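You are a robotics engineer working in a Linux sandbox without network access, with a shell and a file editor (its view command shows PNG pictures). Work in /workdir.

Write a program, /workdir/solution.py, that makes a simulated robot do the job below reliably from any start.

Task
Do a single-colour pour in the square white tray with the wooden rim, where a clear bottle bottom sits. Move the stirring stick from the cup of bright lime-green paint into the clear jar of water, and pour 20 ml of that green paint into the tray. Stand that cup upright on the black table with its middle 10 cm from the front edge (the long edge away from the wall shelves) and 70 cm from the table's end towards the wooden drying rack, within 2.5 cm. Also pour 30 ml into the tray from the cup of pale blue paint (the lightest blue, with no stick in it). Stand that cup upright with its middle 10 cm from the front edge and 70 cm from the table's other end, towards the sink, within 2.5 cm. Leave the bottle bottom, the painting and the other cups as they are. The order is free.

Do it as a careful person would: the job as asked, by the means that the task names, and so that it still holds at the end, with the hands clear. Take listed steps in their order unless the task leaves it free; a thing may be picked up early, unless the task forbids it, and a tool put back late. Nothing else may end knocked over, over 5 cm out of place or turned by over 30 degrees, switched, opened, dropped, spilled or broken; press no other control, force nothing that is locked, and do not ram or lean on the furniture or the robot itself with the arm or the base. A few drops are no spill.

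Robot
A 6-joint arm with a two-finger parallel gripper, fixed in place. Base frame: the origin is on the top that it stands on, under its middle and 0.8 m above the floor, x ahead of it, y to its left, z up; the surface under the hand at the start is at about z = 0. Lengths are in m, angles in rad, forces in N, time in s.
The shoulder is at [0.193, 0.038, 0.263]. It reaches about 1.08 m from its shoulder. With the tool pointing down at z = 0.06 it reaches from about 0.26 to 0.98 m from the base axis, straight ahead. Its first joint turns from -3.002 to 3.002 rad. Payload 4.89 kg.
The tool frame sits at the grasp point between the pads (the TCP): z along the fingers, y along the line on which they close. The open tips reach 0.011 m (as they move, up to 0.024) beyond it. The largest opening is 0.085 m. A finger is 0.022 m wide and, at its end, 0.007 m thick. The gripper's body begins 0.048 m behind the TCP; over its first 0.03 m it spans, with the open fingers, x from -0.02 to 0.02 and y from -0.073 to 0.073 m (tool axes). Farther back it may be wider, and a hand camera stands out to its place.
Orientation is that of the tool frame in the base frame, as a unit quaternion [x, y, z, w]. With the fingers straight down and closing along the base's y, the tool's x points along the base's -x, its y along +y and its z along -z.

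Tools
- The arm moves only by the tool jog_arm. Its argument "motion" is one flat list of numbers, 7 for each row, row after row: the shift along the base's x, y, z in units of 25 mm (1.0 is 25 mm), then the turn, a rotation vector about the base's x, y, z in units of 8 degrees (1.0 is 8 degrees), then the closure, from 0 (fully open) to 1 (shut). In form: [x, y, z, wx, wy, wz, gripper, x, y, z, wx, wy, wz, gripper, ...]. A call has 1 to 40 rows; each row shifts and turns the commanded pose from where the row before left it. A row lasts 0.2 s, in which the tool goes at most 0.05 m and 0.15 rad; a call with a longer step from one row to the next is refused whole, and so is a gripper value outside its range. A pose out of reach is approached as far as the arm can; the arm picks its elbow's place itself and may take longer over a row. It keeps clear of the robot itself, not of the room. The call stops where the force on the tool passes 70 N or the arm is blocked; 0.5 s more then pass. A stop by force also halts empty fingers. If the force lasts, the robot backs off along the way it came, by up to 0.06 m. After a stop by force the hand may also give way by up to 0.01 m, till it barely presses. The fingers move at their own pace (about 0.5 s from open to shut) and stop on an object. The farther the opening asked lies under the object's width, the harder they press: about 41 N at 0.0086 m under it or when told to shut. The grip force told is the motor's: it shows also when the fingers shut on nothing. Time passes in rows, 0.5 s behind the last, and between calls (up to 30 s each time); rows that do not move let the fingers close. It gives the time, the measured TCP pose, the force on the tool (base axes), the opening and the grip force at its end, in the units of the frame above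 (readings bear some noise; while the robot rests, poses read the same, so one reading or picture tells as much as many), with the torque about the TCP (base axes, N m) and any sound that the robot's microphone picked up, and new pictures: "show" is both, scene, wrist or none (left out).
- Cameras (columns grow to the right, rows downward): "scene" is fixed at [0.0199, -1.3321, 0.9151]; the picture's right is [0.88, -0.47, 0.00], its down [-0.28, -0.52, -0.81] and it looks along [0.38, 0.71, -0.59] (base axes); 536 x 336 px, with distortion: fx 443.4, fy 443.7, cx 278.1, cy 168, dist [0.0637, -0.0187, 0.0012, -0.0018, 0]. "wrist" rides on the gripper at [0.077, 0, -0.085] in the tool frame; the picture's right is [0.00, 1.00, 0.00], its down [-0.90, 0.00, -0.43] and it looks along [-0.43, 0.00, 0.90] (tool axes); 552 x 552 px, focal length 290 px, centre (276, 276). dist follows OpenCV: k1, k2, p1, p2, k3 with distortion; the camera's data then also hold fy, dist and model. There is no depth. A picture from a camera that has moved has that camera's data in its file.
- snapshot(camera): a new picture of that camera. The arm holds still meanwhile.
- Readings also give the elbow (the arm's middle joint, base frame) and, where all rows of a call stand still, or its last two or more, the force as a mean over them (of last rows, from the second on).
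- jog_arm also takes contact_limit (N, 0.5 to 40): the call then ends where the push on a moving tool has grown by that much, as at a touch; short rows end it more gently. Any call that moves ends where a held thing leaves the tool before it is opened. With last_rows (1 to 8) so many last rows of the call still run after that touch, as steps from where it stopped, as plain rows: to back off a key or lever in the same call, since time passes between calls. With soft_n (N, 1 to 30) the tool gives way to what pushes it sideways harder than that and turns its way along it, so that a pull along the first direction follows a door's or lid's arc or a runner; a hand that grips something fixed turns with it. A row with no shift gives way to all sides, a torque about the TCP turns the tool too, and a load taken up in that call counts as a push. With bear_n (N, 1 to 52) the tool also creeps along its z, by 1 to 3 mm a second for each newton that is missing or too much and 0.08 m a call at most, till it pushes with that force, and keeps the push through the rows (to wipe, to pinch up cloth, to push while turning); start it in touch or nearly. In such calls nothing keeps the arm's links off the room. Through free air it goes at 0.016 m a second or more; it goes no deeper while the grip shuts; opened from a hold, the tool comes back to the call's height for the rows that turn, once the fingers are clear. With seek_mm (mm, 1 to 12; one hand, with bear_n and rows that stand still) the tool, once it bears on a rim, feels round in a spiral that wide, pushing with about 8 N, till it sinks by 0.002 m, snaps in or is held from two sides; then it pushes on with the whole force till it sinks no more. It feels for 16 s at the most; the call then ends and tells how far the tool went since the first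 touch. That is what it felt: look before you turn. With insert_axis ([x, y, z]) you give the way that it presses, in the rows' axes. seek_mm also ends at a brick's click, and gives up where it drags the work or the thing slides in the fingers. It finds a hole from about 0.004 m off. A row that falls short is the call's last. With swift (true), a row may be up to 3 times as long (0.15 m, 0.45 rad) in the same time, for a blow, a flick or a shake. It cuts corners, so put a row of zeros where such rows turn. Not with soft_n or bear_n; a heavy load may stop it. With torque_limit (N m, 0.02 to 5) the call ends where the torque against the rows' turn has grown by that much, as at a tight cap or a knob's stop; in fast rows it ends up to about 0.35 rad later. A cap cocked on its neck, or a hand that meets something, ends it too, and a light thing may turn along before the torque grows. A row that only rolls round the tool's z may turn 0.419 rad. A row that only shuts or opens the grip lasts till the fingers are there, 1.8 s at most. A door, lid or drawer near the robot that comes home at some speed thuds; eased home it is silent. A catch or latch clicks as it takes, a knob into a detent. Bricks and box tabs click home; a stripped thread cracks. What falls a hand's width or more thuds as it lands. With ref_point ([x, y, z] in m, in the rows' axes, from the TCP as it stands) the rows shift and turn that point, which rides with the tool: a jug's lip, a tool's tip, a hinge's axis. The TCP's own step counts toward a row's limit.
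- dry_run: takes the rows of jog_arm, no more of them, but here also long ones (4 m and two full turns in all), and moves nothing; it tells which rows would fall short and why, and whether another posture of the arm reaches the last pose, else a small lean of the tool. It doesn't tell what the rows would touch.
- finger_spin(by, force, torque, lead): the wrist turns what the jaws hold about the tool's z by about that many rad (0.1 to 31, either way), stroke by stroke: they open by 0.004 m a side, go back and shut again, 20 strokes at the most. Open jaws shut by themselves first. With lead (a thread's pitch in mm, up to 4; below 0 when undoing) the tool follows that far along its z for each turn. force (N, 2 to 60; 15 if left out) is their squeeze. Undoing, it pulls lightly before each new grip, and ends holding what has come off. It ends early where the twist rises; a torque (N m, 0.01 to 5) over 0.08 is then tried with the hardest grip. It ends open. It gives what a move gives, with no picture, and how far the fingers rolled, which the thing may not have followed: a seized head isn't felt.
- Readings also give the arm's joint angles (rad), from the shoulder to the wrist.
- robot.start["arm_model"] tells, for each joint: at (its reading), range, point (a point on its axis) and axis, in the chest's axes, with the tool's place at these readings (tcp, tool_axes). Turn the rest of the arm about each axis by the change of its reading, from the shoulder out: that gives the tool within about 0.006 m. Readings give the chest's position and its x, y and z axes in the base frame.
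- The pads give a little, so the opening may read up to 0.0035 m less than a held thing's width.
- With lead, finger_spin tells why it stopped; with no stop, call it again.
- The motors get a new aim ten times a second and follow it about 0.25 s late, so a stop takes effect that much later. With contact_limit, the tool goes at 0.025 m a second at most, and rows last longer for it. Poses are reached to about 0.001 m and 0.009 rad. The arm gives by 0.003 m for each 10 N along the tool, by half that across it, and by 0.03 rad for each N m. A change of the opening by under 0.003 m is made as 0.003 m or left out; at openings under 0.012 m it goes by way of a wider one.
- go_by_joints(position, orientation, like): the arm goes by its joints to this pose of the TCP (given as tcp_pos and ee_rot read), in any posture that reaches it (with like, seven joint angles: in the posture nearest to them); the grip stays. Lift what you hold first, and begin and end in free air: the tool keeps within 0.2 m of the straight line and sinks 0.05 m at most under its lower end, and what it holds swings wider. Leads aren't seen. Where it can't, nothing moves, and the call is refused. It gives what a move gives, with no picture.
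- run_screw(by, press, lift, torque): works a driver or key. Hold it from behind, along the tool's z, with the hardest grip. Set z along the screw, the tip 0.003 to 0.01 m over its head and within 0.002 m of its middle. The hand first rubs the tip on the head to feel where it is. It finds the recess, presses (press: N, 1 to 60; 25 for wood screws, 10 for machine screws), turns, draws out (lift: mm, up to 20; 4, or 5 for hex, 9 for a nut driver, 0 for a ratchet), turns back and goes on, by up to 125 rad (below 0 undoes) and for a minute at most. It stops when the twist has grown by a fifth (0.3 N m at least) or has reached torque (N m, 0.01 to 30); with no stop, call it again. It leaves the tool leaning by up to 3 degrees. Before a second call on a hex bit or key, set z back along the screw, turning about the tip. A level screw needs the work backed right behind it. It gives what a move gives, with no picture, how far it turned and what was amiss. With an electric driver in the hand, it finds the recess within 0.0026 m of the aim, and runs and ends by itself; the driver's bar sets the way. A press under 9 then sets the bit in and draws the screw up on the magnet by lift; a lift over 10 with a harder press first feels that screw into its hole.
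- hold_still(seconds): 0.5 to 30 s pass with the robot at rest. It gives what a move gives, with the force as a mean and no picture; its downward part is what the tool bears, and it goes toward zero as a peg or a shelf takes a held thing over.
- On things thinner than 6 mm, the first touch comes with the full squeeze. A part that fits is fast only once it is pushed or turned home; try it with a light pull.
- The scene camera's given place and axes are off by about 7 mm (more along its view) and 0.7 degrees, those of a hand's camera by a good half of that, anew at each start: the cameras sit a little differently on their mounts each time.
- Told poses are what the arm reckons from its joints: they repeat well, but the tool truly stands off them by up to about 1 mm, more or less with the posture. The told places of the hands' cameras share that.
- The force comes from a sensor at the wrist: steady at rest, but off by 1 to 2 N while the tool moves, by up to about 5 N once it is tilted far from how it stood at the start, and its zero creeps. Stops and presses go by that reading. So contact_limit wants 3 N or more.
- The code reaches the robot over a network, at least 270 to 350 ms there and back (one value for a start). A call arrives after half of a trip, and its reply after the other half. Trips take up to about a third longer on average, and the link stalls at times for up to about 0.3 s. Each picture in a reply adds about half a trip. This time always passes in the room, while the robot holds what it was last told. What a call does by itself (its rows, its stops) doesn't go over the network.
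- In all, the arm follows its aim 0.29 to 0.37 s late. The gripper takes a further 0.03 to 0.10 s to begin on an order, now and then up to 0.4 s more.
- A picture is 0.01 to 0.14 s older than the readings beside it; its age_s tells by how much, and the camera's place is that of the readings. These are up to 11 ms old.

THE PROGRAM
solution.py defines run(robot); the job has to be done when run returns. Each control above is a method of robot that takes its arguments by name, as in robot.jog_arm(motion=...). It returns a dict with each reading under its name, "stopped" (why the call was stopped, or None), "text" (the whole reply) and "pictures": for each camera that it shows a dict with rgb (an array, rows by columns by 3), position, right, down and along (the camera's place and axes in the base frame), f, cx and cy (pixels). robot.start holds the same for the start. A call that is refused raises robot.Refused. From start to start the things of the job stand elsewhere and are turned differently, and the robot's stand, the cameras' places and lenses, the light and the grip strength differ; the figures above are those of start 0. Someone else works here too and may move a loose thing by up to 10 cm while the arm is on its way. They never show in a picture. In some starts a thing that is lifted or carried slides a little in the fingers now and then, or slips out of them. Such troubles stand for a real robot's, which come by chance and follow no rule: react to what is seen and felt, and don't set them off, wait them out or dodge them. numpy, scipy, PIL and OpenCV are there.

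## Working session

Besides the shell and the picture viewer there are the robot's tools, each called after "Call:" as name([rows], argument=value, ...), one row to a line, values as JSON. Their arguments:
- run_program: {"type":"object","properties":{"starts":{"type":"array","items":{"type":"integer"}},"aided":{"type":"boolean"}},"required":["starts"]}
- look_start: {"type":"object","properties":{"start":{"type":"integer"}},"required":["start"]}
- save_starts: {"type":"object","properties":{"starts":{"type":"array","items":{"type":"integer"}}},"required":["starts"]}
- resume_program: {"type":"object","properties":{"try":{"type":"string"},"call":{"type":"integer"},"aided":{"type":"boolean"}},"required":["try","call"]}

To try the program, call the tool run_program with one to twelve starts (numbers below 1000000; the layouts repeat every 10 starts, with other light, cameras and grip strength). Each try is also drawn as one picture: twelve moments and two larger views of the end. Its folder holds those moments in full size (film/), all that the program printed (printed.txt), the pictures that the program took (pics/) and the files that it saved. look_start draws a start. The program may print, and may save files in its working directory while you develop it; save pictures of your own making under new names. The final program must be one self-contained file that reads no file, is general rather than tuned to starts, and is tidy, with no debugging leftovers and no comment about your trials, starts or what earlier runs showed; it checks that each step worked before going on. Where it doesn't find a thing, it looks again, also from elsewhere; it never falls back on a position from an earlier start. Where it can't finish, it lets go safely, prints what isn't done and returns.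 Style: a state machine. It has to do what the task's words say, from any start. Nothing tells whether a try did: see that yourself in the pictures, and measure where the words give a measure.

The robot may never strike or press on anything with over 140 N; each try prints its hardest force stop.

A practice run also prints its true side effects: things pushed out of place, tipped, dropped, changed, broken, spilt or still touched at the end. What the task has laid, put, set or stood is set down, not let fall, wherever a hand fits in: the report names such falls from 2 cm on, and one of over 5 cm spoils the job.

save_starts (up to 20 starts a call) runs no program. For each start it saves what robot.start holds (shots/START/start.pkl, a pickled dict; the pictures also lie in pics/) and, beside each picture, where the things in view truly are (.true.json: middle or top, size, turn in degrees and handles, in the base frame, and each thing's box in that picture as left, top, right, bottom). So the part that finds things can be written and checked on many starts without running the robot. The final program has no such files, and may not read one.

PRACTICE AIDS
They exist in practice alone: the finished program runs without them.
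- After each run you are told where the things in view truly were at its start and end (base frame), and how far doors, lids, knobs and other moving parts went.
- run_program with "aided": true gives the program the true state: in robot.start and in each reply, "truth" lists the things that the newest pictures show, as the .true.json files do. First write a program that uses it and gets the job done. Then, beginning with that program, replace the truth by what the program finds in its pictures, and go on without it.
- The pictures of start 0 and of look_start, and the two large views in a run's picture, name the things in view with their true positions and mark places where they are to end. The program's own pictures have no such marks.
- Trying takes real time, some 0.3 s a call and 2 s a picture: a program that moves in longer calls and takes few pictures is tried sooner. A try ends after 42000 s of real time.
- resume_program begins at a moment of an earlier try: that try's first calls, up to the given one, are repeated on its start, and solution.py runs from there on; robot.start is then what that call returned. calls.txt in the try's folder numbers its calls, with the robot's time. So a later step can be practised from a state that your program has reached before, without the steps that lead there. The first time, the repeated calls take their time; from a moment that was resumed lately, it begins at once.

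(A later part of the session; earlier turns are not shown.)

View /workdir/pics/m_scene_a.png

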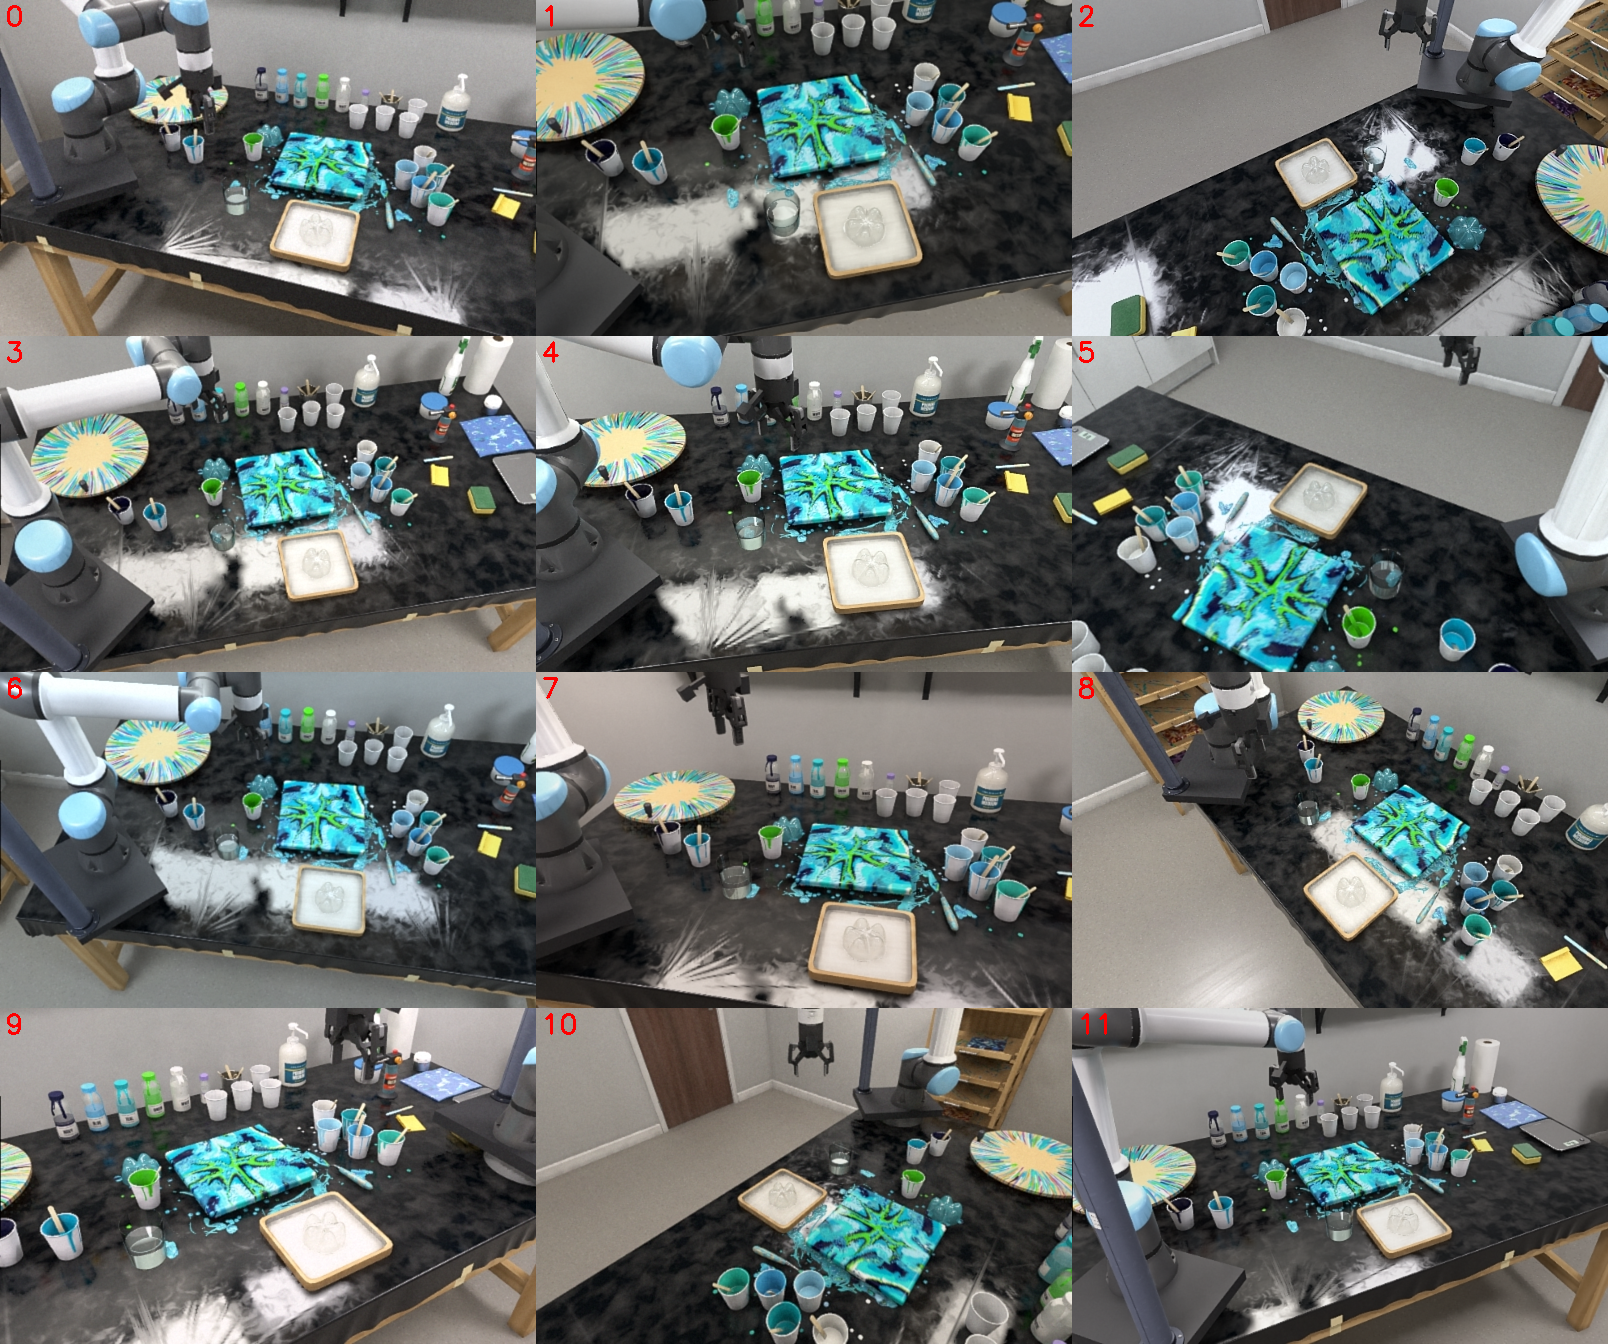

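View /workdir/pics/m_wrist_a.png

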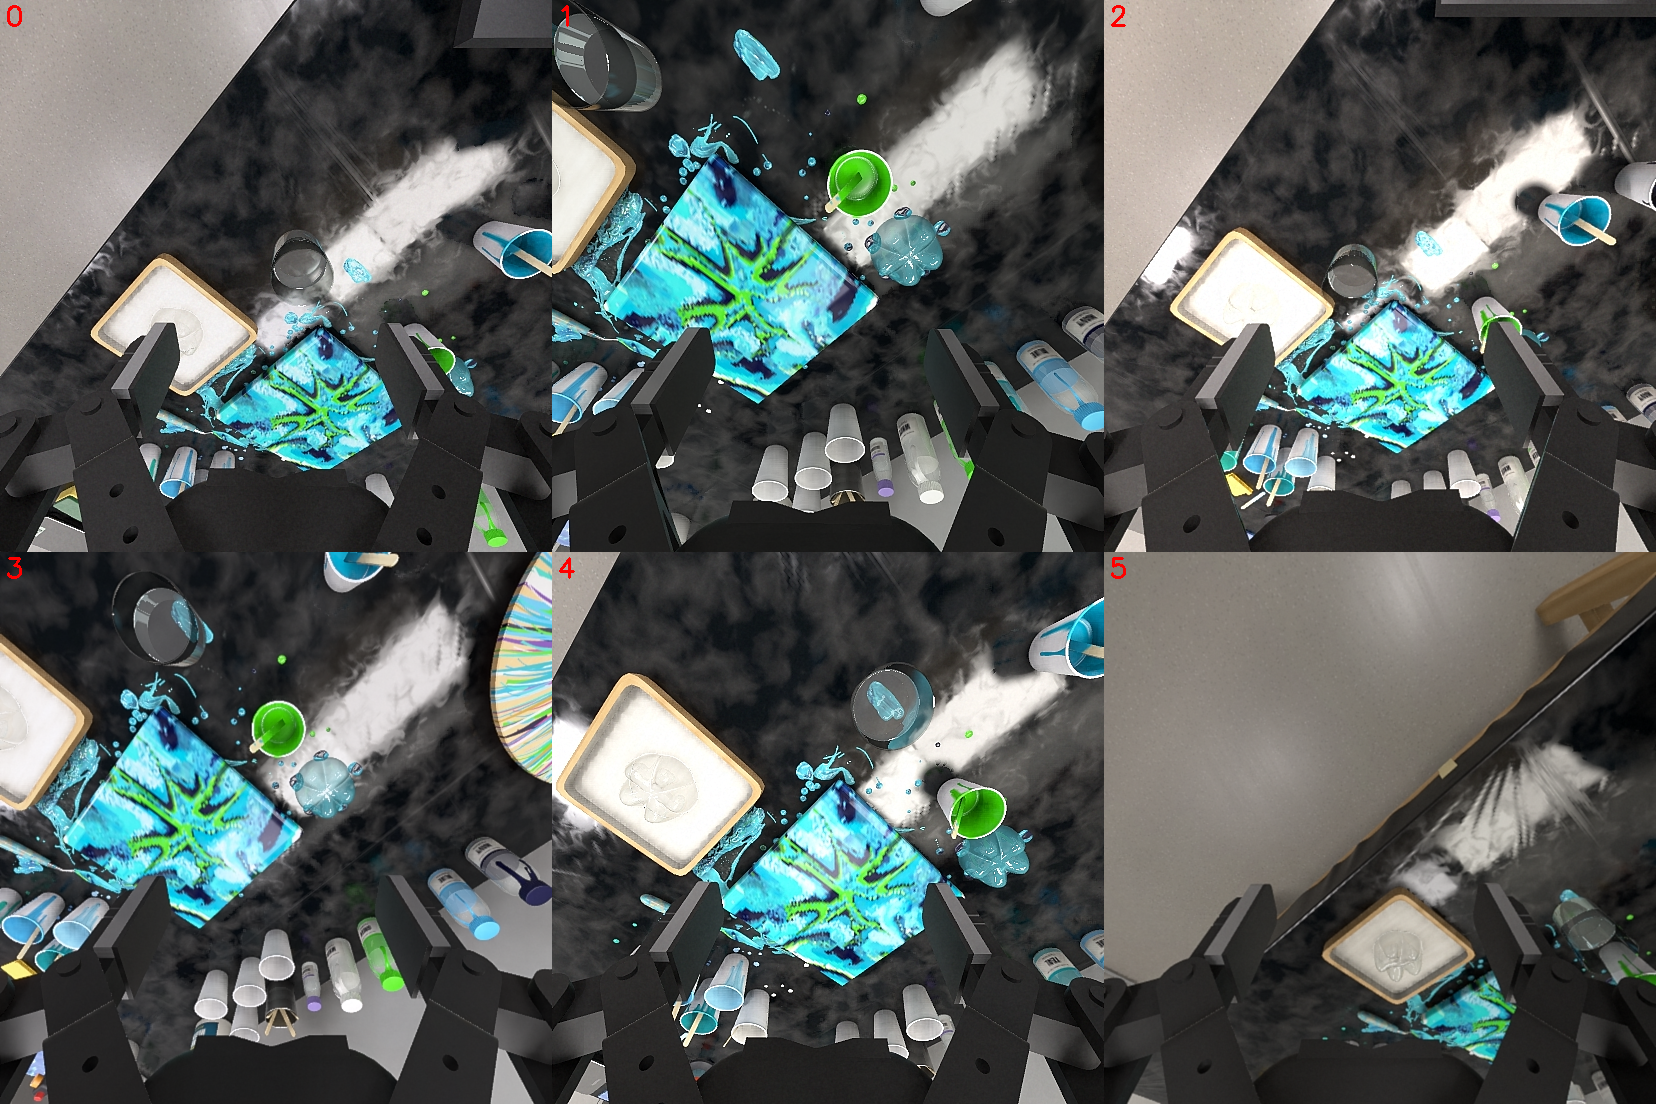

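View /workdir/pics/m_wrist_b.png

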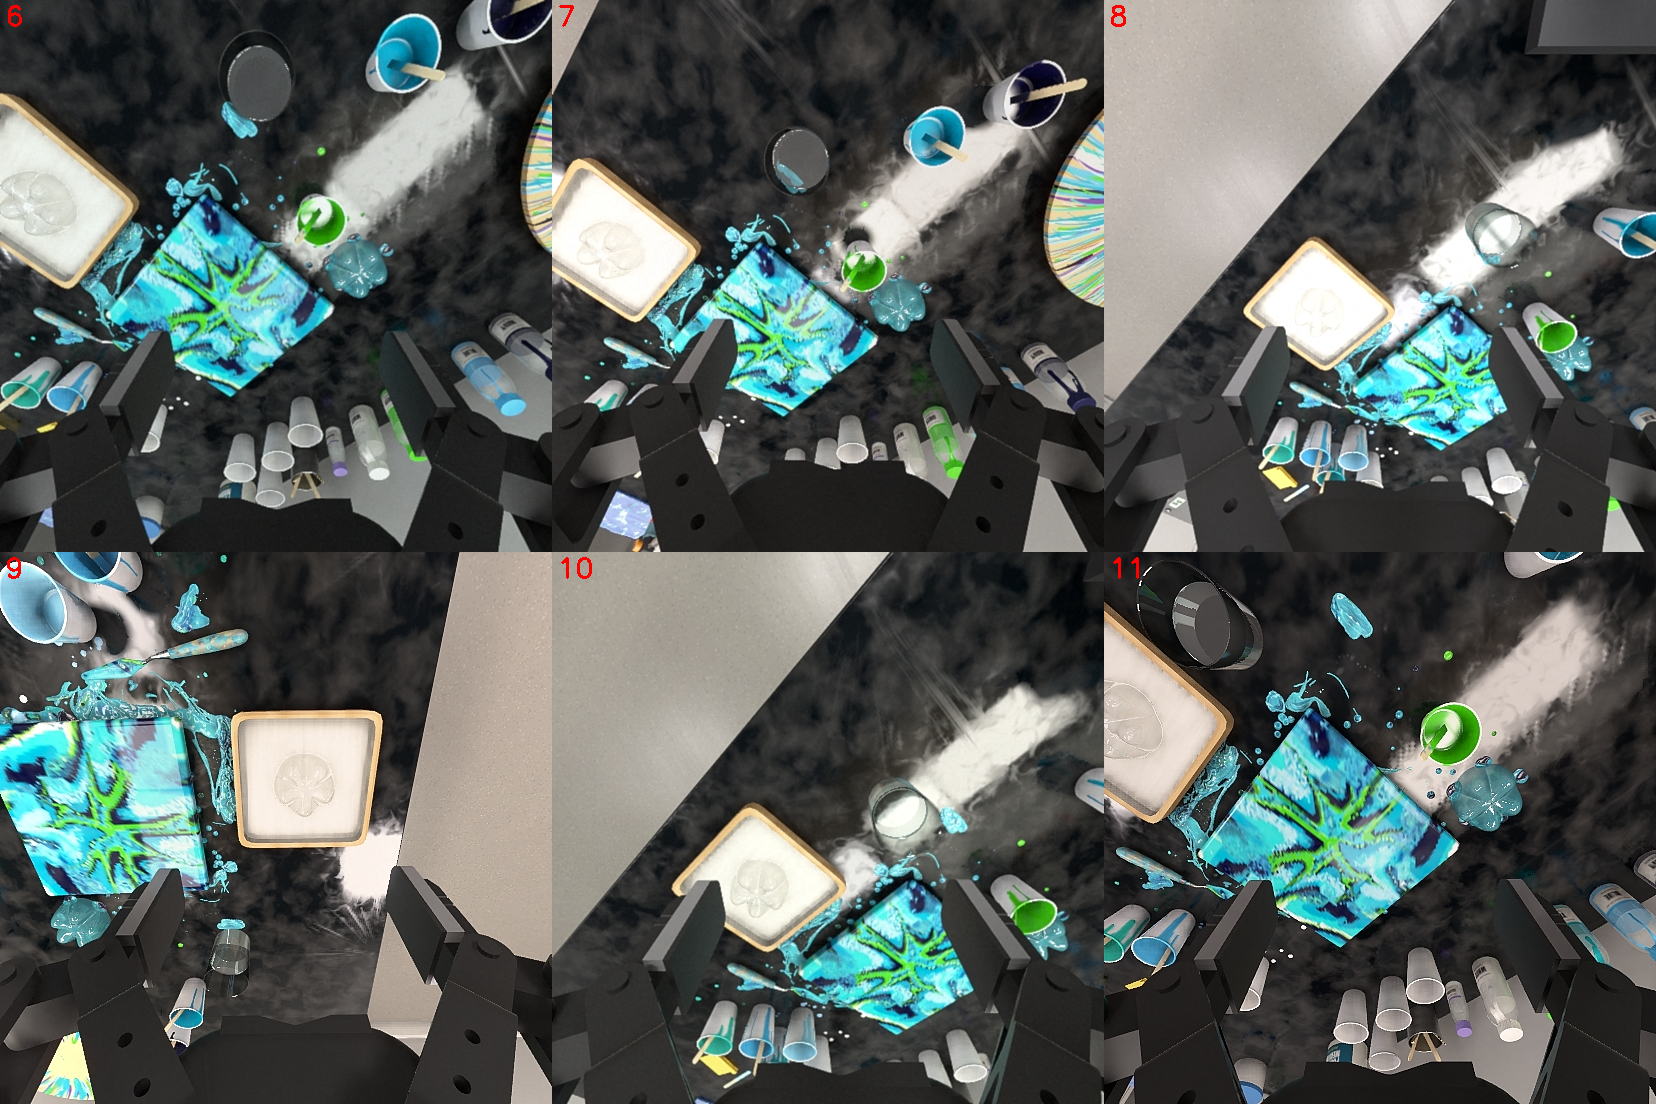

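```bash
cd /workdir; cat > dev/lib.py <<'E'
import numpy as np, pickle, os, json
from scipy.spatial.transform import Rotation as Rot
np.set_printoptions(precision=4,suppress=True,linewidth=160)
A2,A3,D4,D5,D6=0.425,0.392,0.134,0.1,0.2421
P0=np.array([0.06,0,0.263])
LO=np.array([-2.967,-1.658,0.035,-1.152,-2.967,-3.054]);HI=np.array([2.967,1.955,2.862,4.765,2.967,3.054])
def rx(a):c,s=np.cos(a),np.sin(a);return np.array([[1,0,0],[0,c,-s],[0,s,c]])
def ry(a):c,s=np.cos(a),np.sin(a);return np.array([[c,0,s],[0,1,0],[-s,0,c]])
def rz(a):c,s=np.cos(a),np.sin(a);return np.array([[c,-s,0],[s,c,0],[0,0,1]])
R0=np.diag([-1.,1,-1])
def fk(q):
    ph=q[1]+q[2]-q[3]
    R=rz(q[0])@ry(ph)@rx(np.pi/2-q[4])@R0@rz(q[5])
    w=A2*np.array([np.sin(q[1]),0,np.cos(q[1])])+A3*np.array([np.sin(q[1]+q[2]),0,np.cos(q[1]+q[2])])+[0,D4,0]+D5*ry(ph)[:,0]
    return P0+rz(q[0])@w+D6*R[:,2],R
def ik(p,R,flip=False):
    w=np.asarray(p)-D6*R[:,2]-P0
    r=np.hypot(w[0],w[1])
    if r<D4: return None
    q0=np.arctan2(w[1],w[0])-np.arcsin(D4/r)
    Rl=rz(-q0)@R; z=Rl[:,2]
    q4=np.arccos(np.clip(z[1],-1,1))*(-1 if flip else 1); s=np.sin(q4)
    ph=np.arctan2(-z[0]/s,-z[2]/s)
    M=(ry(ph)@rx(np.pi/2-q4)@R0).T@Rl
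    q5=np.arctan2(M[1,0],M[0,0])
    v=rz(-q0)@w-D5*ry(ph)[:,0]
    c=(v[0]**2+v[2]**2-A2**2-A3**2)/(2*A2*A3)
    if abs(c)>1: return None
    q2=np.arccos(c)
    q1=np.arctan2(v[0],v[2])-np.arctan2(A3*np.sin(q2),A2+A3*c)
    q3=(q1+q2-ph-LO[3])%(2*np.pi)+LO[3]
    q=np.array([q0,q1,q2,q3,q4,q5])
    if (q<LO).any() or (q>HI).any(): return None
    return q
def tool(yaw,pitch,top=True):
    "z points along yaw, pitch below horizontal; camera on top (top) or beneath"
    z=np.array([np.cos(yaw)*np.cos(pitch),np.sin(yaw)*np.cos(pitch),-np.sin(pitch)])
    x=np.array([np.cos(yaw)*np.sin(pitch),np.sin(yaw)*np.sin(pitch),np.cos(pitch)])*(1 if top else -1)
    return np.stack([x,np.cross(z,x),z],1)
CAM_P=np.array([0.077,0,-0.085]); a=np.arctan2(0.4309,0.9024)
CAM_R=np.array([[0,1,0],[-np.cos(a),0,-np.sin(a)],[-np.sin(a),0,np.cos(a)]]).T
def cam_to_tool(c,yaw,pitch):
    "camera at c, looks along yaw, pitch below horizontal, with the hand on the far side"
    R=tool(yaw,pitch+a,False)
    return np.asarray(c)-R@CAM_P,R
class Bot:
    def __init__(s,robot):
        s.r=robot; s.last=robot.start; s.g=0.; s.log=[]
    @property
    def p(s): return np.array(s.last['tcp_pos'])
    @property
    def R(s): return Rot.from_quat(s.last['ee_rot']).as_matrix()
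    @property
    def q(s): return np.array(s.last['joint angles'])[[0,1,3,4,5,6]]
    def path(s,poses,g=None,**kw):
        if g is not None: s.g=g
        p,R=s.p,s.R; rows=[]
        for p1,R1 in poses:
            rows.append([*((p1-p)/0.025),*(Rot.from_matrix(R1@R.T).as_rotvec()/np.radians(8)),s.g]); p,R=p1,R1
        for i in range(0,len(rows),40):
            s.last=s.r.jog_arm(motion=[float(x) for r in rows[i:i+40] for x in r],**kw)
            if s.last['stopped']: print('STOP',s.last['stopped']); break
        return s.last
    def line(s,p1,R1=None,step=0.04,turn=0.12,**kw):
        p,R=s.p,s.R; p1=np.array(p1,float)
        if R1 is None: R1=R
        w=Rot.from_matrix(R1@R.T).as_rotvec()
        n=int(max(1,np.ceil(np.linalg.norm(p1-p)/step),np.ceil(np.linalg.norm(w)/turn)))
        return s.path([(p+(p1-p)*t,Rot.from_rotvec(w*t).as_matrix()@R) for t in np.arange(1,n+1)/n],**kw)
    def joints(s,p1,R1,flip=False,step=0.04,turn=0.12,**kw):
        q1=ik(p1,R1,flip); q0=s.q
        if q1 is None: print('no ik',p1); return None
        if (q1[4]<0)!=(q0[4]<0):
            s.last=s.r.go_by_joints(position=[float(x) for x in p1],orientation=[float(x) for x in Rot.from_matrix(R1).as_quat()],like=[float(x) for x in np.insert(q1,2,0)])
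            return s.last
        n=1
        while True:
            P=[fk(q0+(q1-q0)*t) for t in np.arange(n+1)/n]
            if all(np.linalg.norm(P[i+1][0]-P[i][0])<step and Rot.from_matrix(P[i+1][1]@P[i][1].T).magnitude()<turn for i in range(n)): break
            n=n+1+n//5
        return s.path(P[1:],**kw)
    def grip(s,g):
        s.g=g; s.last=s.r.jog_arm(motion=[0,0,0,0,0,0,float(g)]); return s.last
    def hold(s,t): s.last=s.r.hold_still(seconds=t); return s.last
    def snap(s,cam='wrist',tag=''):
        r=s.r.snapshot(camera=cam); pic=r['pictures'][cam]
        s.log.append(dict(tag=tag,cam=cam,pic=pic,state={k:v for k,v in s.last.items() if k!='pictures'},reply={k:v for k,v in r.items() if k!='pictures'})); return r
    def save(s,name='log.pkl'): pickle.dump(s.log,open(name,'wb'))
E
cat > solution.py <<'E'
import sys,os
sys.path.insert(0,'/workdir/dev')
from lib import *
def run(robot):
    print(os.getcwd(), robot.start.get('truth'))
    b=Bot(robot)
    print(fk(b.q),b.p)
    for t in (0.5,0.5,0.5,2,2,2,10,10,10,30,30,30):
        r=b.hold(t); print(t,r['time'],r['ft_force'],r['moment'])
    print(r['text'])
    for c,yaw,pit in [((0.35,-0.2,0.7),-30,70),((0.55,-0.3,0.75),-40,55),((0.35,0.1,0.7),30,65),((0.1,0.35,0.7),110,65),((-0.1,0.3,0.7),150,70),((0.3,-0.3,0.7),-60,80),((0.6,-0.33,0.35),-30,55),((0.45,-0.05,0.26),-15,62),((0.35,-0.3,0.3),-20,62)]:
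        p,R=cam_to_tool(c,np.radians(yaw),np.radians(pit))
        r=b.joints(p,R)
        if r is None: continue
        print(c,p,b.p,b.q,r['ft_force'],r['time'],r['stopped'])
        r=b.snap()
    print(r['text'],r.keys())
    b.snap('scene')
    b.save()
E
python3 -c "
import sys;sys.path.insert(0,'dev')
from lib import *
q=np.array([-1.29346, -0.07121, 1.88426, 1.8127, 1.57115, -1.29364]);p,R=fk(q);print(p,R,ik(p,R),ik(p,R,True))
for c,yaw,pit in [((0.35,-0.2,0.7),-30,70),((0.55,-0.3,0.75),-40,55),((0.35,0.1,0.7),30,65),((0.1,0.35,0.7),110,65),((-0.1,0.3,0.7),150,70),((0.3,-0.3,0.7),-60,80),((0.6,-0.33,0.35),-30,55),((0.45,-0.05,0.26),-15,62),((0.35,-0.3,0.3),-20,62)]:
    p,R=cam_to_tool(c,np.radians(yaw),np.radians(pit));print(p,ik(p,R))
"
```

```text
[ 0.3121 -0.3964  0.3508] [[-1.     -0.0002 -0.0004]
 [-0.0002  1.      0.0002]
 [ 0.0004  0.0002 -1.    ]] [-1.2935 -0.0712  1.8843  1.8127  1.5712 -1.2936] None
[ 0.4093 -0.2342  0.608 ] [-0.8939 -0.0689  1.1885  1.0296  1.6056 -0.3687]
[ 0.6189 -0.3578  0.6788] None
[0.416  0.1381 0.6143] [ 0.0145 -0.211   1.3087  1.0897  1.5753 -0.509 ]
[0.0739 0.4216 0.6143] [ 1.2181 -0.118   1.2345  1.1094  1.5767 -0.7017]
[-0.1593  0.3342  0.608 ] [ 1.8522 -0.1264  1.2449  1.0489  1.6376 -0.7635]
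[ 0.3257 -0.3445  0.5975] [-1.2028  0.0745  1.0466  0.8532  1.6123 -0.15  ]
[ 0.6779 -0.375   0.2788] [-0.7442  0.4977  1.4244  2.0835  1.5348 -0.2177]
[ 0.5279 -0.0709  0.1784] [-0.4416  0.1348  2.1892  2.3665  1.5631 -0.1796]
[ 0.4257 -0.3276  0.2184] [-1.0206  0.1038  2.0903  2.2279  1.5439 -0.6711]
```

Call:
run_program(starts=[1], aided=true)

```text
start 1: the program ran to its end; ended at 173 s after 29 calls; force stops 0; side effects: none; picture: runs/003_start1/film.png
truly, at the start (base frame, m): green stirring stick middle [0.569, -0.086, 0.053], turned -60.0 degrees; rinse water jar middle [0.453, -0.34, 0.05], turned 50.0 degrees; green paint cup middle [0.563, -0.076, 0.04], turned -45.0 degrees; lipped pouring panel middle [0.552, -0.509, 0.011], turned -45.0 degrees; painting table middle [0.778, -0.283, -0.4], turned -45.0 degrees; pale blue paint cup middle [0.924, -0.451, 0.04], turned -45.0 degrees; painted bottle bottom middle [0.662, 0.003, 0.023], turned -28.0 degrees; wet painting middle [0.747, -0.242, 0.015], turned -43.0 degrees; turquoise stirring stick middle [0.381, 0.017, 0.053], turned 58.0 degrees; turquoise paint cup middle [0.375, 0.007, 0.04], turned -45.0 degrees; navy stirring stick middle [0.326, 0.128, 0.053], turned 105.0 degrees; navy paint cup middle [0.329, 0.117, 0.04], turned -45.0 degrees
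truly, at the end (base frame, m): rinse water jar middle [0.453, -0.34, 0.05], turned 50.0 degrees; green paint cup middle [0.563, -0.076, 0.04], turned -45.0 degrees; lipped pouring panel middle [0.552, -0.509, 0.011], turned -45.0 degrees; painting table middle [0.778, -0.283, -0.4], turned -45.0 degrees; pale blue paint cup middle [0.924, -0.451, 0.04], turned -45.0 degrees; spare bottle bottom middle [0.551, -0.508, 0.029], turned -45.0 degrees; wet painting middle [0.747, -0.242, 0.015], turned -43.0 degrees
'foot_top_z': [0.004, 0.102]}, {'name': 'navy paint cup', 'centre': [0.329, 0.117, 0.04], 'size': [0.068, 0.068, 0.08], 'yaw': -45.0, 'tilt': 0, 'foot_top_z': [0.0, 0.08]}]
(array([ 0.5908, -0.1141,  0.3224]), array([[-1.    ,  0.002 ,  0.0017],
       [ 0.002 ,  1.    , -0.0011],
       [-0.0017, -0.0011, -1.    ]])) [ 0.5906 -0.1136  0.3228]
0.5 1.2 [0.1, 0.1, 0.2] [0.0, 0.02, 0.0]
0.5 2.6 [0.2, -0.1, 0.0] [0.01, 0.02, 0.0]
0.5 4.0 [0.2, 0.2, 0.0] [-0.03, 0.02, 0.0]
2 6.9 [0.1, 0.0, 0.1] [0.0, 0.02, 0.0]
2 9.8 [-0.2, 0.3, 0.1] [-0.04, -0.03, 0.0]
2 12.6 [0.1, -0.2, 0.1] [0.02, 0.02, 0.0]
10 23.5 [-0.2, 0.0, 0.1] [0.01, -0.04, 0.0]
10 34.4 [-0.1, 0.0, 0.1] [0.01, -0.01, -0.01]
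10 45.3 [-0.2, -0.1, 0.2] [0.02, -0.03, -0.01]
30 76.1 [-0.1, 0.0, 0.3] [0.01, -0.01, -0.01]
30 107.0 [-0.3, -0.1, 0.0] [0.02, -0.04, -0.01]
30 137.9 [-0.2, 0.0, -0.1] [0.0, -0.02, 0.0]
time: 137.9
tcp_pos: [0.5906, -0.1138, 0.3227]
ee_rot: [0.001, 1.0, -0.001, 0.001]
ft_force: [-0.2, 0.0, -0.1]
mean force: [-0.26, 0.14, 0.1]
moment: [0.0, -0.02, 0.0]
finger_gap: 0.0852
grasp_force: 0.1
joint angles: [-0.461, 0.124, 0.0, 1.759, 1.885, 1.571, -0.459]
elbow: [0.1099, -0.017, 0.6851]
chest position: [0.0001, -0.0, 0.2631]
chest axes: [[1.0, 0.0, 0.0], [0.0, 1.0, 0.0], [0.0, 0.0, 1.0]]
(0.35, -0.2, 0.7) [ 0.4093 -0.2342  0.608 ] [ 0.409  -0.234   0.6078] [-0.895 -0.07   1.189  1.03   1.604 -0.372] [0.4, -0.1, -0.2] 141.2 None
no ik [ 0.6189 -0.3578  0.6788]
(0.35, 0.1, 0.7) [0.416  0.1381 0.6143] [0.4162 0.1385 0.6148] [ 0.017 -0.209  1.307  1.091  1.58  -0.499] [-0.2, -0.4, 0.5] 144.9 None
(0.1, 0.35, 0.7) [0.0739 0.4216 0.6143] [0.0739 0.4213 0.6146] [ 1.22  -0.115  1.23   1.105  1.581 -0.707] [-0.3, 0.3, -0.1] 149.3 None
(-0.1, 0.3, 0.7) [-0.1593  0.3342  0.608 ] [-0.106   0.369   0.6092] [ 1.684 -0.127  1.244  1.063  1.614 -0.761] [-0.2, 0.0, 0.2] 152.0 None
(0.3, -0.3, 0.7) [ 0.3257 -0.3445  0.5975] [ 0.3252 -0.3446  0.5981] [-1.204  0.073  1.047  0.853  1.613 -0.141] [0.0, 0.5, -0.4] 160.0 None
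(0.6, -0.33, 0.35) [ 0.6779 -0.375   0.2788] [ 0.6785 -0.3742  0.2779] [-0.742  0.501  1.421  2.079  1.539 -0.216] [-0.2, 0.1, 0.5] 164.3 None
(0.45, -0.05, 0.26) [ 0.5279 -0.0709  0.1784] [ 0.5276 -0.0712  0.1785] [-0.443  0.133  2.194  2.374  1.562 -0.183] [0.1, -0.2, 0.1] 168.1 None
(0.35, -0.3, 0.3) [ 0.4257 -0.3276  0.2184] [ 0.4255 -0.3278  0.2182] [-1.021  0.105  2.089  2.225  1.545 -0.672] [0.0, 0.3, 0.4] 171.4 None
taken dict_keys(['stopped', 'text', 'taken', 'truth', 'pictures'])
```

```bash
cd /workdir; ls -R runs/003_start1 | head -70; head -c 600 runs/003_start1/printed.txt; cat runs/003_start1/calls.txt | cut -c1-200 | tail -18; ls; cat > dev/sheet.py <<'E'
import sys,cv2,numpy as np,glob
def sheet(files,cols,name,sc=1):
    ims=[]
    for f in files:
        im=cv2.imread(f) if isinstance(f,str) else f
        im=cv2.resize(im,None,fx=sc,fy=sc,interpolation=cv2.INTER_AREA if sc<1 else cv2.INTER_CUBIC)
        if isinstance(f,str): cv2.putText(im,f.split('/')[-1][:-4],(5,18),0,0.55,(0,0,255),2)
        ims.append(im)
    H=max(i.shape[0] for i in ims);W=max(i.shape[1] for i in ims)
    ims=[np.pad(i,((0,H-i.shape[0]),(0,W-i.shape[1]),(0,0))) for i in ims]
    while len(ims)%cols: ims.append(ims[0]*0)
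    cv2.imwrite(name,np.vstack([np.hstack(ims[i:i+cols]) for i in range(0,len(ims),cols)]))
if __name__=='__main__':
    sheet(sys.argv[4:],int(sys.argv[2]),sys.argv[1],float(sys.argv[3]))
E
python3 dev/sheet.py pics/a.png 3 1 $(ls runs/003_start1/pics/*.png | tail -9)
```

```text
runs/003_start1:
calls.txt
film
film.png
log.pkl
pics
printed.txt
solution.py

runs/003_start1/film:
00_0s.png
01_7s.png
02_13s.png
03_34s.png
04_45s.png
05_76s.png
06_107s.png
07_138s.png
08_145s.png
09_168s.png
10_172s.png
11_173s.png

runs/003_start1/pics:
000_scene.json
000_scene.png
000_wrist.json
000_wrist.png
022_wrist.json
022_wrist.png
024_wrist.json
024_wrist.png
027_wrist.json
027_wrist.png
029_wrist.json
029_wrist.png
032_wrist.json
032_wrist.png
034_wrist.json
034_wrist.png
036_wrist.json
036_wrist.png
039_wrist.json
039_wrist.png
040_scene.json
040_scene.png
/workdir/runs/003_start1 [{'name': 'green stirring stick', 'centre': [0.569, -0.086, 0.053], 'size': [0.002, 0.01, 0.114], 'yaw': -60.0, 'tilt': 32, 'foot_top_z': [0.004, 0.102]}, {'name': 'rinse water jar', 'centre': [0.453, -0.34, 0.05], 'size': [0.084, 0.084, 0.1], 'yaw': 50.0, 'tilt': 0, 'foot_top_z': [0.0, 0.1]}, {'name': 'green paint cup', 'centre': [0.563, -0.076, 0.04], 'size': [0.068, 0.068, 0.08], 'yaw': -45.0, 'tilt': 0, 'foot_top_z': [0.0, 0.08]}, {'name': 'lipped pouring panel', 'centre': [0.552, -0.509, 0.011], 'size': [0.22, 0.22, 0.022], 'yaw': -45.0, 'tilt': 0, 'foot_top_z': [12 137.9 s hold_still
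13 141.2 s jog_arm
14 141.6 s snapshot
15 144.9 s jog_arm
16 145.3 s snapshot
17 149.3 s jog_arm
18 149.7 s snapshot
19 152.0 s jog_arm
20 152.4 s snapshot
21 160.0 s jog_arm
22 160.3 s snapshot
23 164.3 s jog_arm
24 164.7 s snapshot
25 168.1 s jog_arm
26 168.4 s snapshot
27 171.4 s jog_arm
28 171.8 s snapshot
29 172.4 s snapshot
dev
pics
runs
shots
solution.py
start0
```

View /workdir/pics/a.png

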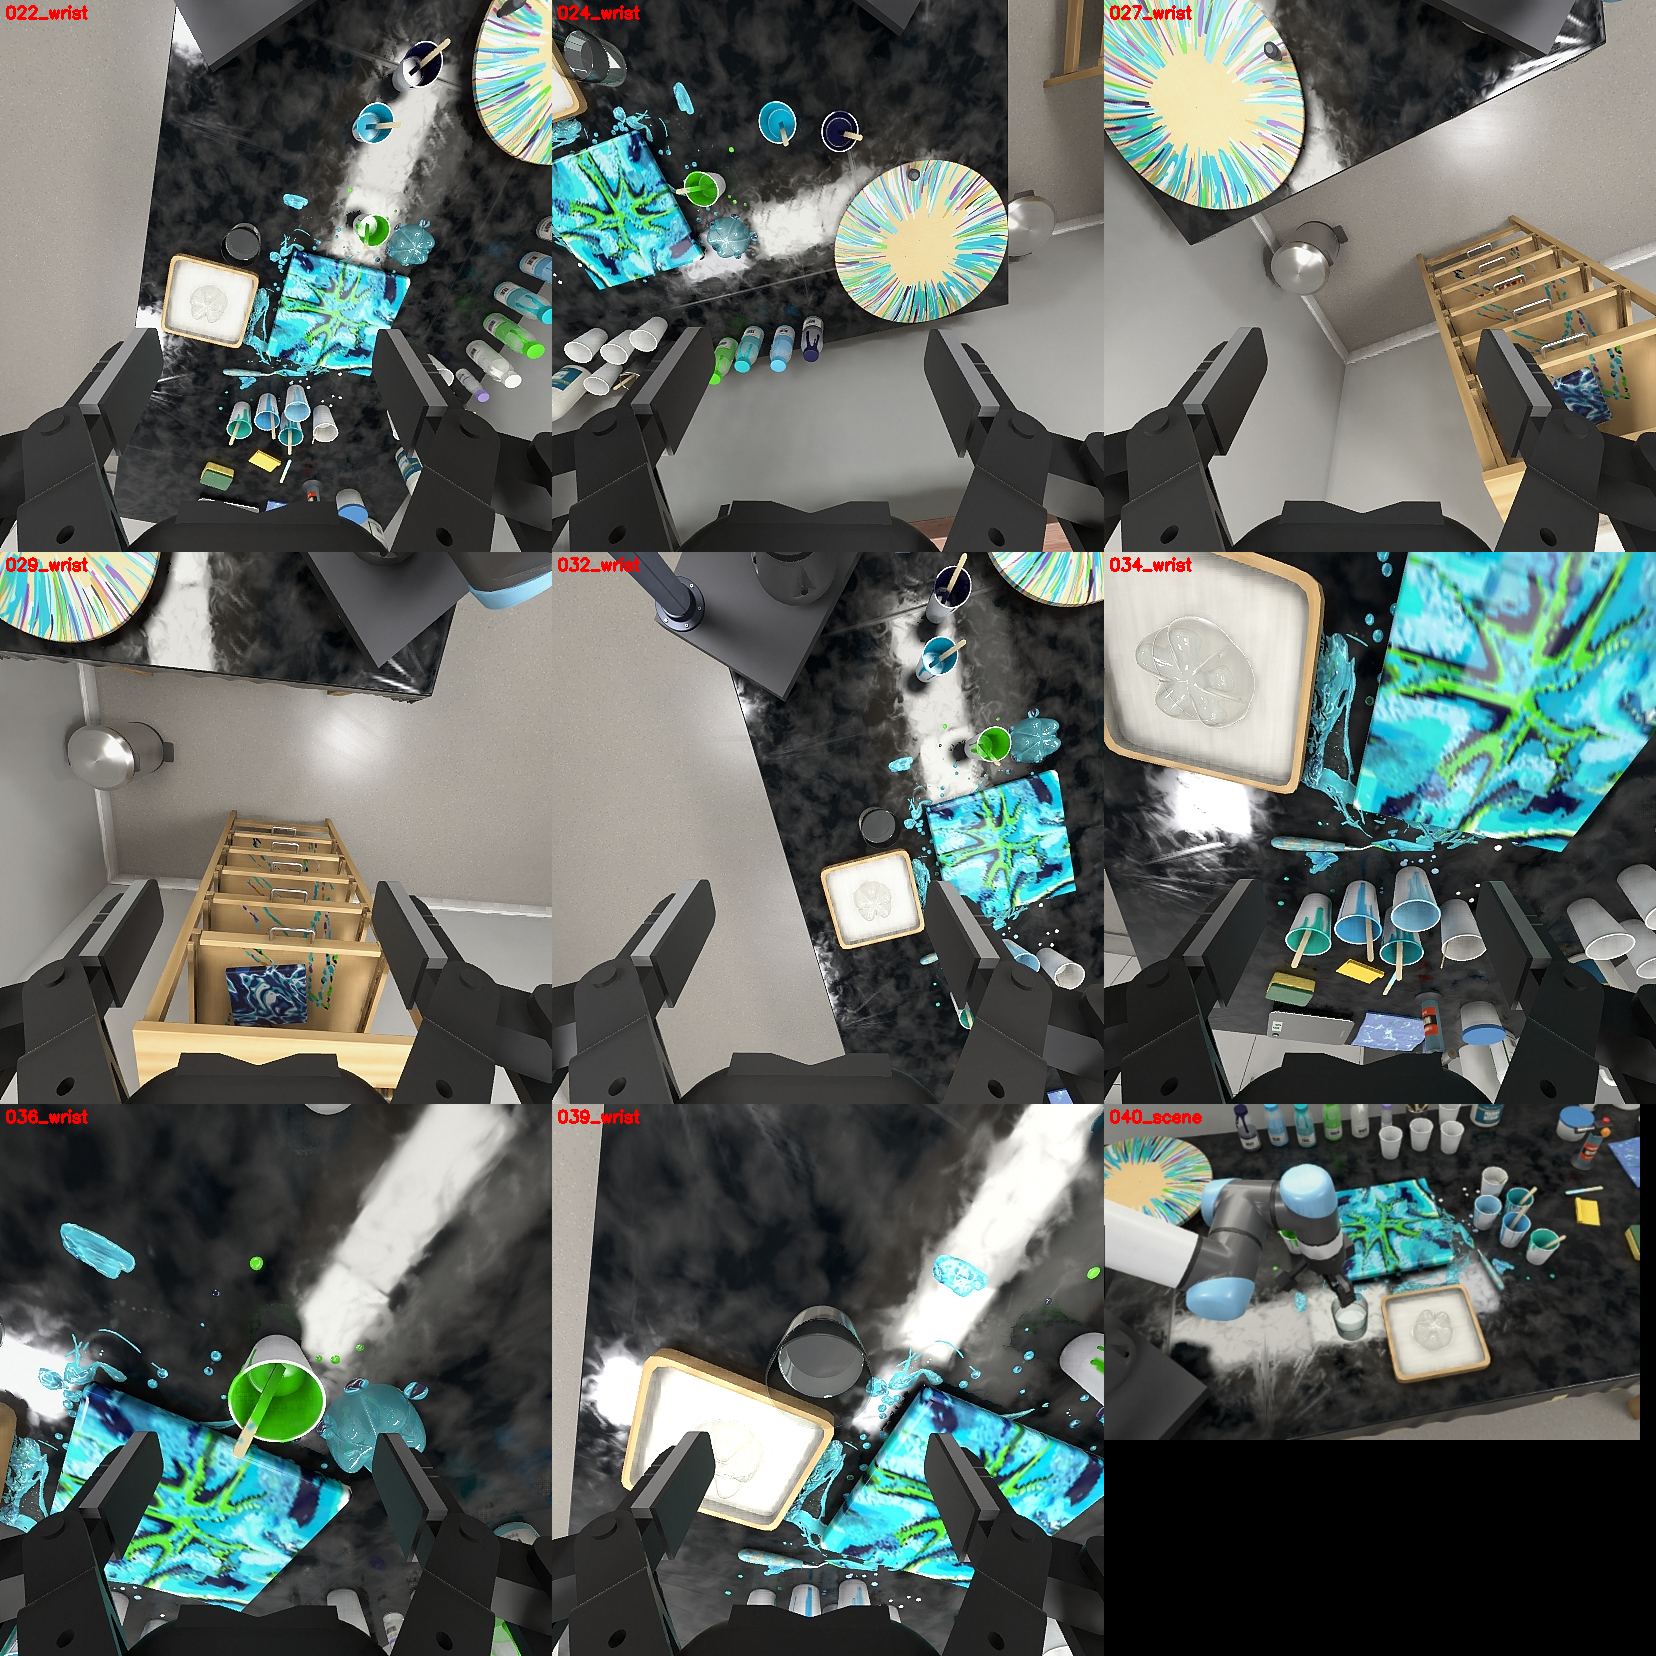

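View /workdir/runs/003_start1/film.png

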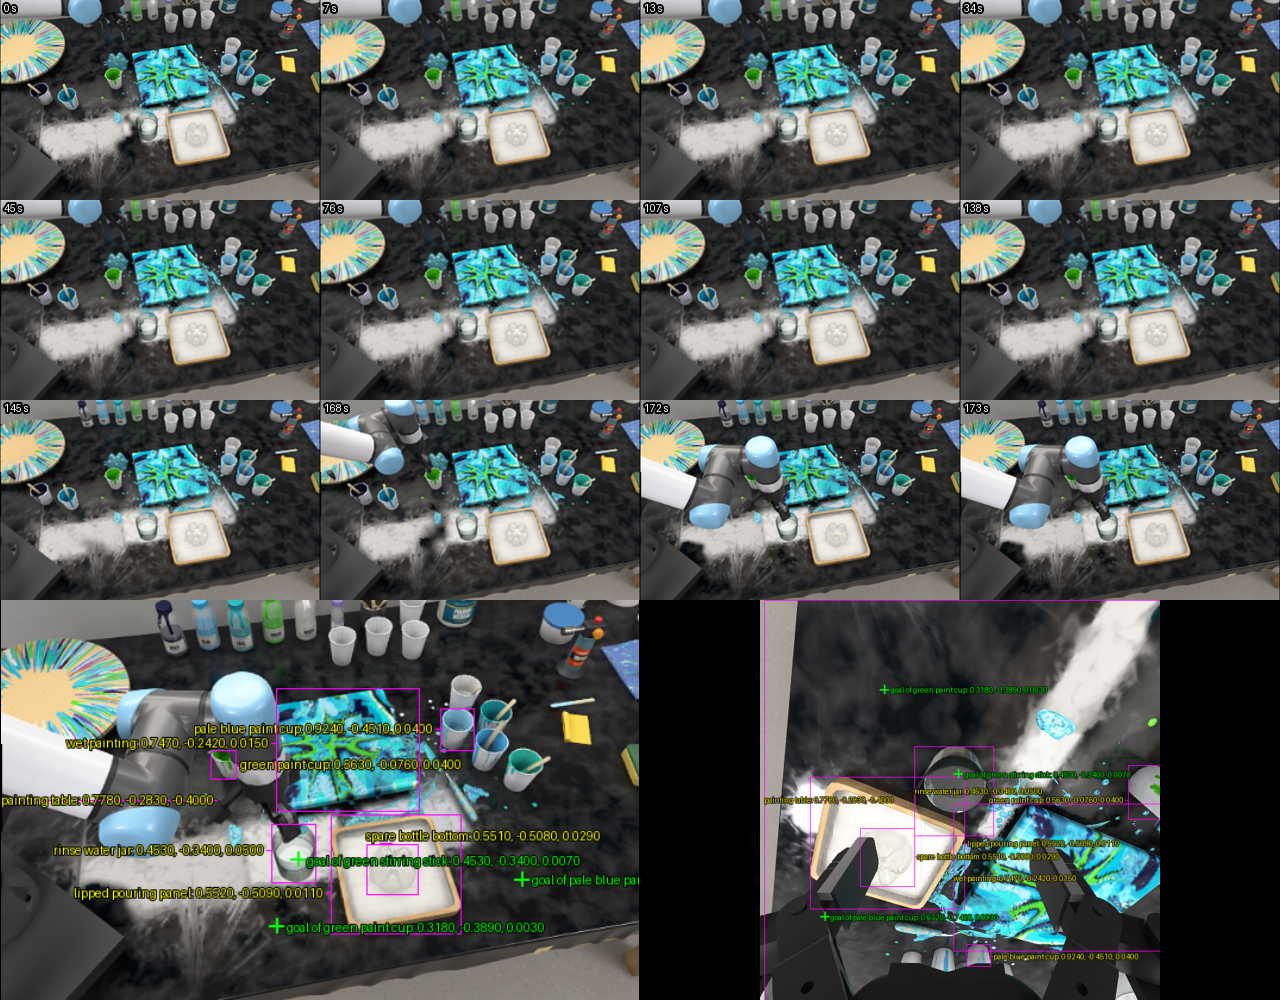

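```bash
cd /workdir; cat > solution.py <<'E'
import sys,os
sys.path.insert(0,'/workdir/dev')
from lib import *
D=np.radians
def run(robot):
    b=Bot(robot)
    cup=np.array([0.563,-0.076,0]); jar=np.array([0.453,-0.34,0]); tray=np.array([0.552,-0.509,0])
    for g in (0.1,0.2,0.3,0.5,0.7):
        r=b.grip(g); print(g,r['finger_gap'])
    az=D(-60);t=D(32)
    d=np.array([np.sin(t)*np.cos(az),np.sin(t)*np.sin(az),np.cos(t)]); n=np.array([np.cos(t)*np.cos(az),np.cos(t)*np.sin(az),-np.sin(t)])
    top=np.array([0.569,-0.086,0.053])+0.057*d
    R=np.stack([np.cross(-n,-d),-n,-d],1)
    p=top+d*(0.024-0.016)
    print(ik(p,R))
    b.joints(p+0.1*d,R); b.snap(tag='pre')
    b.line(p+0.03*d,step=0.02); b.snap(tag='pre2')
    b.line(p,step=0.01)
    r=b.grip(1); print(r['text']); b.snap(tag='held')
    b.line(p+0.02*d+[0,0,0.11],step=0.015); b.snap(tag='lifted')
    R2=tool(D(-60),D(90),False)
    b.line(jar+[0,0,0.26],R2,step=0.02); b.snap(tag='overjar')
    r=b.line(jar+[0,0,0.007+0.114+0.008+0.002],step=0.01); print(r['text']); b.snap(tag='injar')
    b.grip(0.7); b.line(jar+[0,0,0.2],step=0.02); b.grip(0); b.snap(tag='released')
    R=tool(D(-100),D(50))
    p=cup+[0,0,0.06]
    print(ik(p,R))
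    b.line(b.p+[0,0,0.1])
    b.joints(p+[0,0,0.12],R); b.snap(tag='above')
    b.line(p+[0,0,0.06]); b.snap(tag='above2')
    b.line(p,step=0.01); b.snap(tag='at')
    for g in (0.16,0.2,0.24,0.28,0.32):
        r=b.grip(g); print(g,r['finger_gap'],r['grasp_force'],r['ft_force'])
        if r['grasp_force']>5: break
    b.snap(tag='gripped')
    b.line(p+[0,0,0.1],step=0.01); r=b.hold(3); print(r['text']); b.snap(tag='up'); b.snap('scene')
    b.save()
E
```

```text
(no output)
```

Call:
run_program(starts=[1], aided=true)

```text
start 1: the program ran to its end; ended at 61 s after 38 calls; force stops 0; side effects: cup green is still touched; picture: runs/004_start1/film.png
truly, at the start (base frame, m): green stirring stick middle [0.569, -0.086, 0.053], turned -60.0 degrees; rinse water jar middle [0.453, -0.34, 0.05], turned 50.0 degrees; green paint cup middle [0.563, -0.076, 0.04], turned -45.0 degrees; lipped pouring panel middle [0.552, -0.509, 0.011], turned -45.0 degrees; painting table middle [0.778, -0.283, -0.4], turned -45.0 degrees; pale blue paint cup middle [0.924, -0.451, 0.04], turned -45.0 degrees; painted bottle bottom middle [0.662, 0.003, 0.023], turned -28.0 degrees; wet painting middle [0.747, -0.242, 0.015], turned -43.0 degrees; turquoise stirring stick middle [0.381, 0.017, 0.053], turned 58.0 degrees; turquoise paint cup middle [0.375, 0.007, 0.04], turned -45.0 degrees; navy stirring stick middle [0.326, 0.128, 0.053], turned 105.0 degrees; navy paint cup middle [0.329, 0.117, 0.04], turned -45.0 degrees
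truly, at the end (base frame, m): green stirring stick middle [0.452, -0.336, 0.061], turned -149.0 degrees; rinse water jar middle [0.453, -0.34, 0.05], turned 50.0 degrees; green paint cup middle [0.562, -0.076, 0.139], turned -45.0 degrees; lipped pouring panel middle [0.552, -0.509, 0.011], turned -45.0 degrees; painting table middle [0.778, -0.283, -0.4], turned -45.0 degrees; pale blue paint cup middle [0.924, -0.451, 0.04], turned -45.0 degrees; painted bottle bottom middle [0.662, 0.003, 0.023], turned -28.0 degrees; turquoise stirring stick middle [0.381, 0.017, 0.053], turned 58.0 degrees; turquoise paint cup middle [0.375, 0.007, 0.04], turned -45.0 degrees; wet painting middle [0.747, -0.242, 0.015], turned -43.0 degrees; navy paint cup middle [0.329, 0.117, 0.04], turned -45.0 degrees; navy stirring stick middle [0.326, 0.128, 0.053], turned 105.0 degrees; teal paint bottle cap middle [0.904, 0.175, 0.131], turned -53.0 degrees; teal paint bottle middle [0.904, 0.175, 0.068], turned -53.0 degrees; blue paint bottle cap middle [0.857, 0.252, 0.131], turned -58.0 degrees; navy paint bottle cap middle [0.788, 0.308, 0.131], turned -45.0 degrees
0.1 0.0772
0.2 0.068
0.3 0.0601
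0.5 0.042
0.7 0.0252
[-0.5805  0.5824  1.6993  1.7727  1.33   -1.167 ]
time: 15.2
tcp_pos: [0.587, -0.1164, 0.1088]
ee_rot: [-0.249, 0.929, 0.266, -0.069]
ft_force: [0.1, 0.1, -0.4]
mean force: [0.06, 0.08, -0.41]
moment: [0.04, 0.01, 0.01]
finger_gap: 0.002
grasp_force: 36.2
joint angles: [-0.581, 0.581, 0.0, 1.698, 1.773, 1.328, -1.168]
elbow: [0.2589, -0.1219, 0.6181]
joints allow a turn about the tool's z of: [4.189, -1.745]
chest position: [0.0001, -0.0, 0.2631]
chest axes: [[1.0, 0.0, 0.0], [0.0, 1.0, 0.0], [0.0, 0.0, 1.0]]
time: 27.1
tcp_pos: [0.4527, -0.3394, 0.1308]
ee_rot: [0.499, 0.866, 0.001, -0.002]
ft_force: [0.2, 0.1, 0.4]
moment: [-0.01, 0.03, -0.01]
finger_gap: 0.002
grasp_force: 36.3
joint angles: [-0.974, 0.335, 0.0, 2.072, 2.403, 1.571, 0.07]
elbow: [0.1441, -0.112, 0.6639]
joints allow a turn about the tool's z of: [2.967, -3.142]
chest position: [0.0001, -0.0, 0.2631]
chest axes: [[1.0, 0.0, 0.0], [0.0, 1.0, 0.0], [0.0, 0.0, 1.0]]
[-0.1081  0.6334  2.0676  2.6453  2.2671 -1.4842]
0.16 0.072 0.1 [0.2, 0.0, 1.0]
0.2 0.068 0.0 [0.0, -0.2, 1.1]
0.24 0.0657 1.4 [0.1, -0.2, 1.6]
0.28 0.0636 10.4 [0.1, -0.1, 3.2]
time: 59.3
tcp_pos: [0.5627, -0.0759, 0.1591]
ee_rot: [-0.602, 0.722, -0.22, -0.26]
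ft_force: [0.1, -0.6, 0.2]
mean force: [0.09, -0.49, 0.13]
moment: [0.12, -0.02, -0.03]
finger_gap: 0.0636
grasp_force: 10.4
joint angles: [-0.11, 0.408, 0.0, 2.044, 2.398, 2.264, -1.478]
elbow: [0.229, -0.0109, 0.6532]
chest position: [0.0001, -0.0, 0.2631]
chest axes: [[1.0, 0.0, 0.0], [0.0, 1.0, 0.0], [0.0, 0.0, 1.0]]
```

```bash
cd /workdir; python3 dev/sheet.py pics/a.png 4 0.75 $(ls runs/004_start1/pics/*.png | tail -13 | sed -n '1p;2p;3p;4p;5p;6p;7p;8p;9p;11p;12p;13p')
```

```text
(no output)
```

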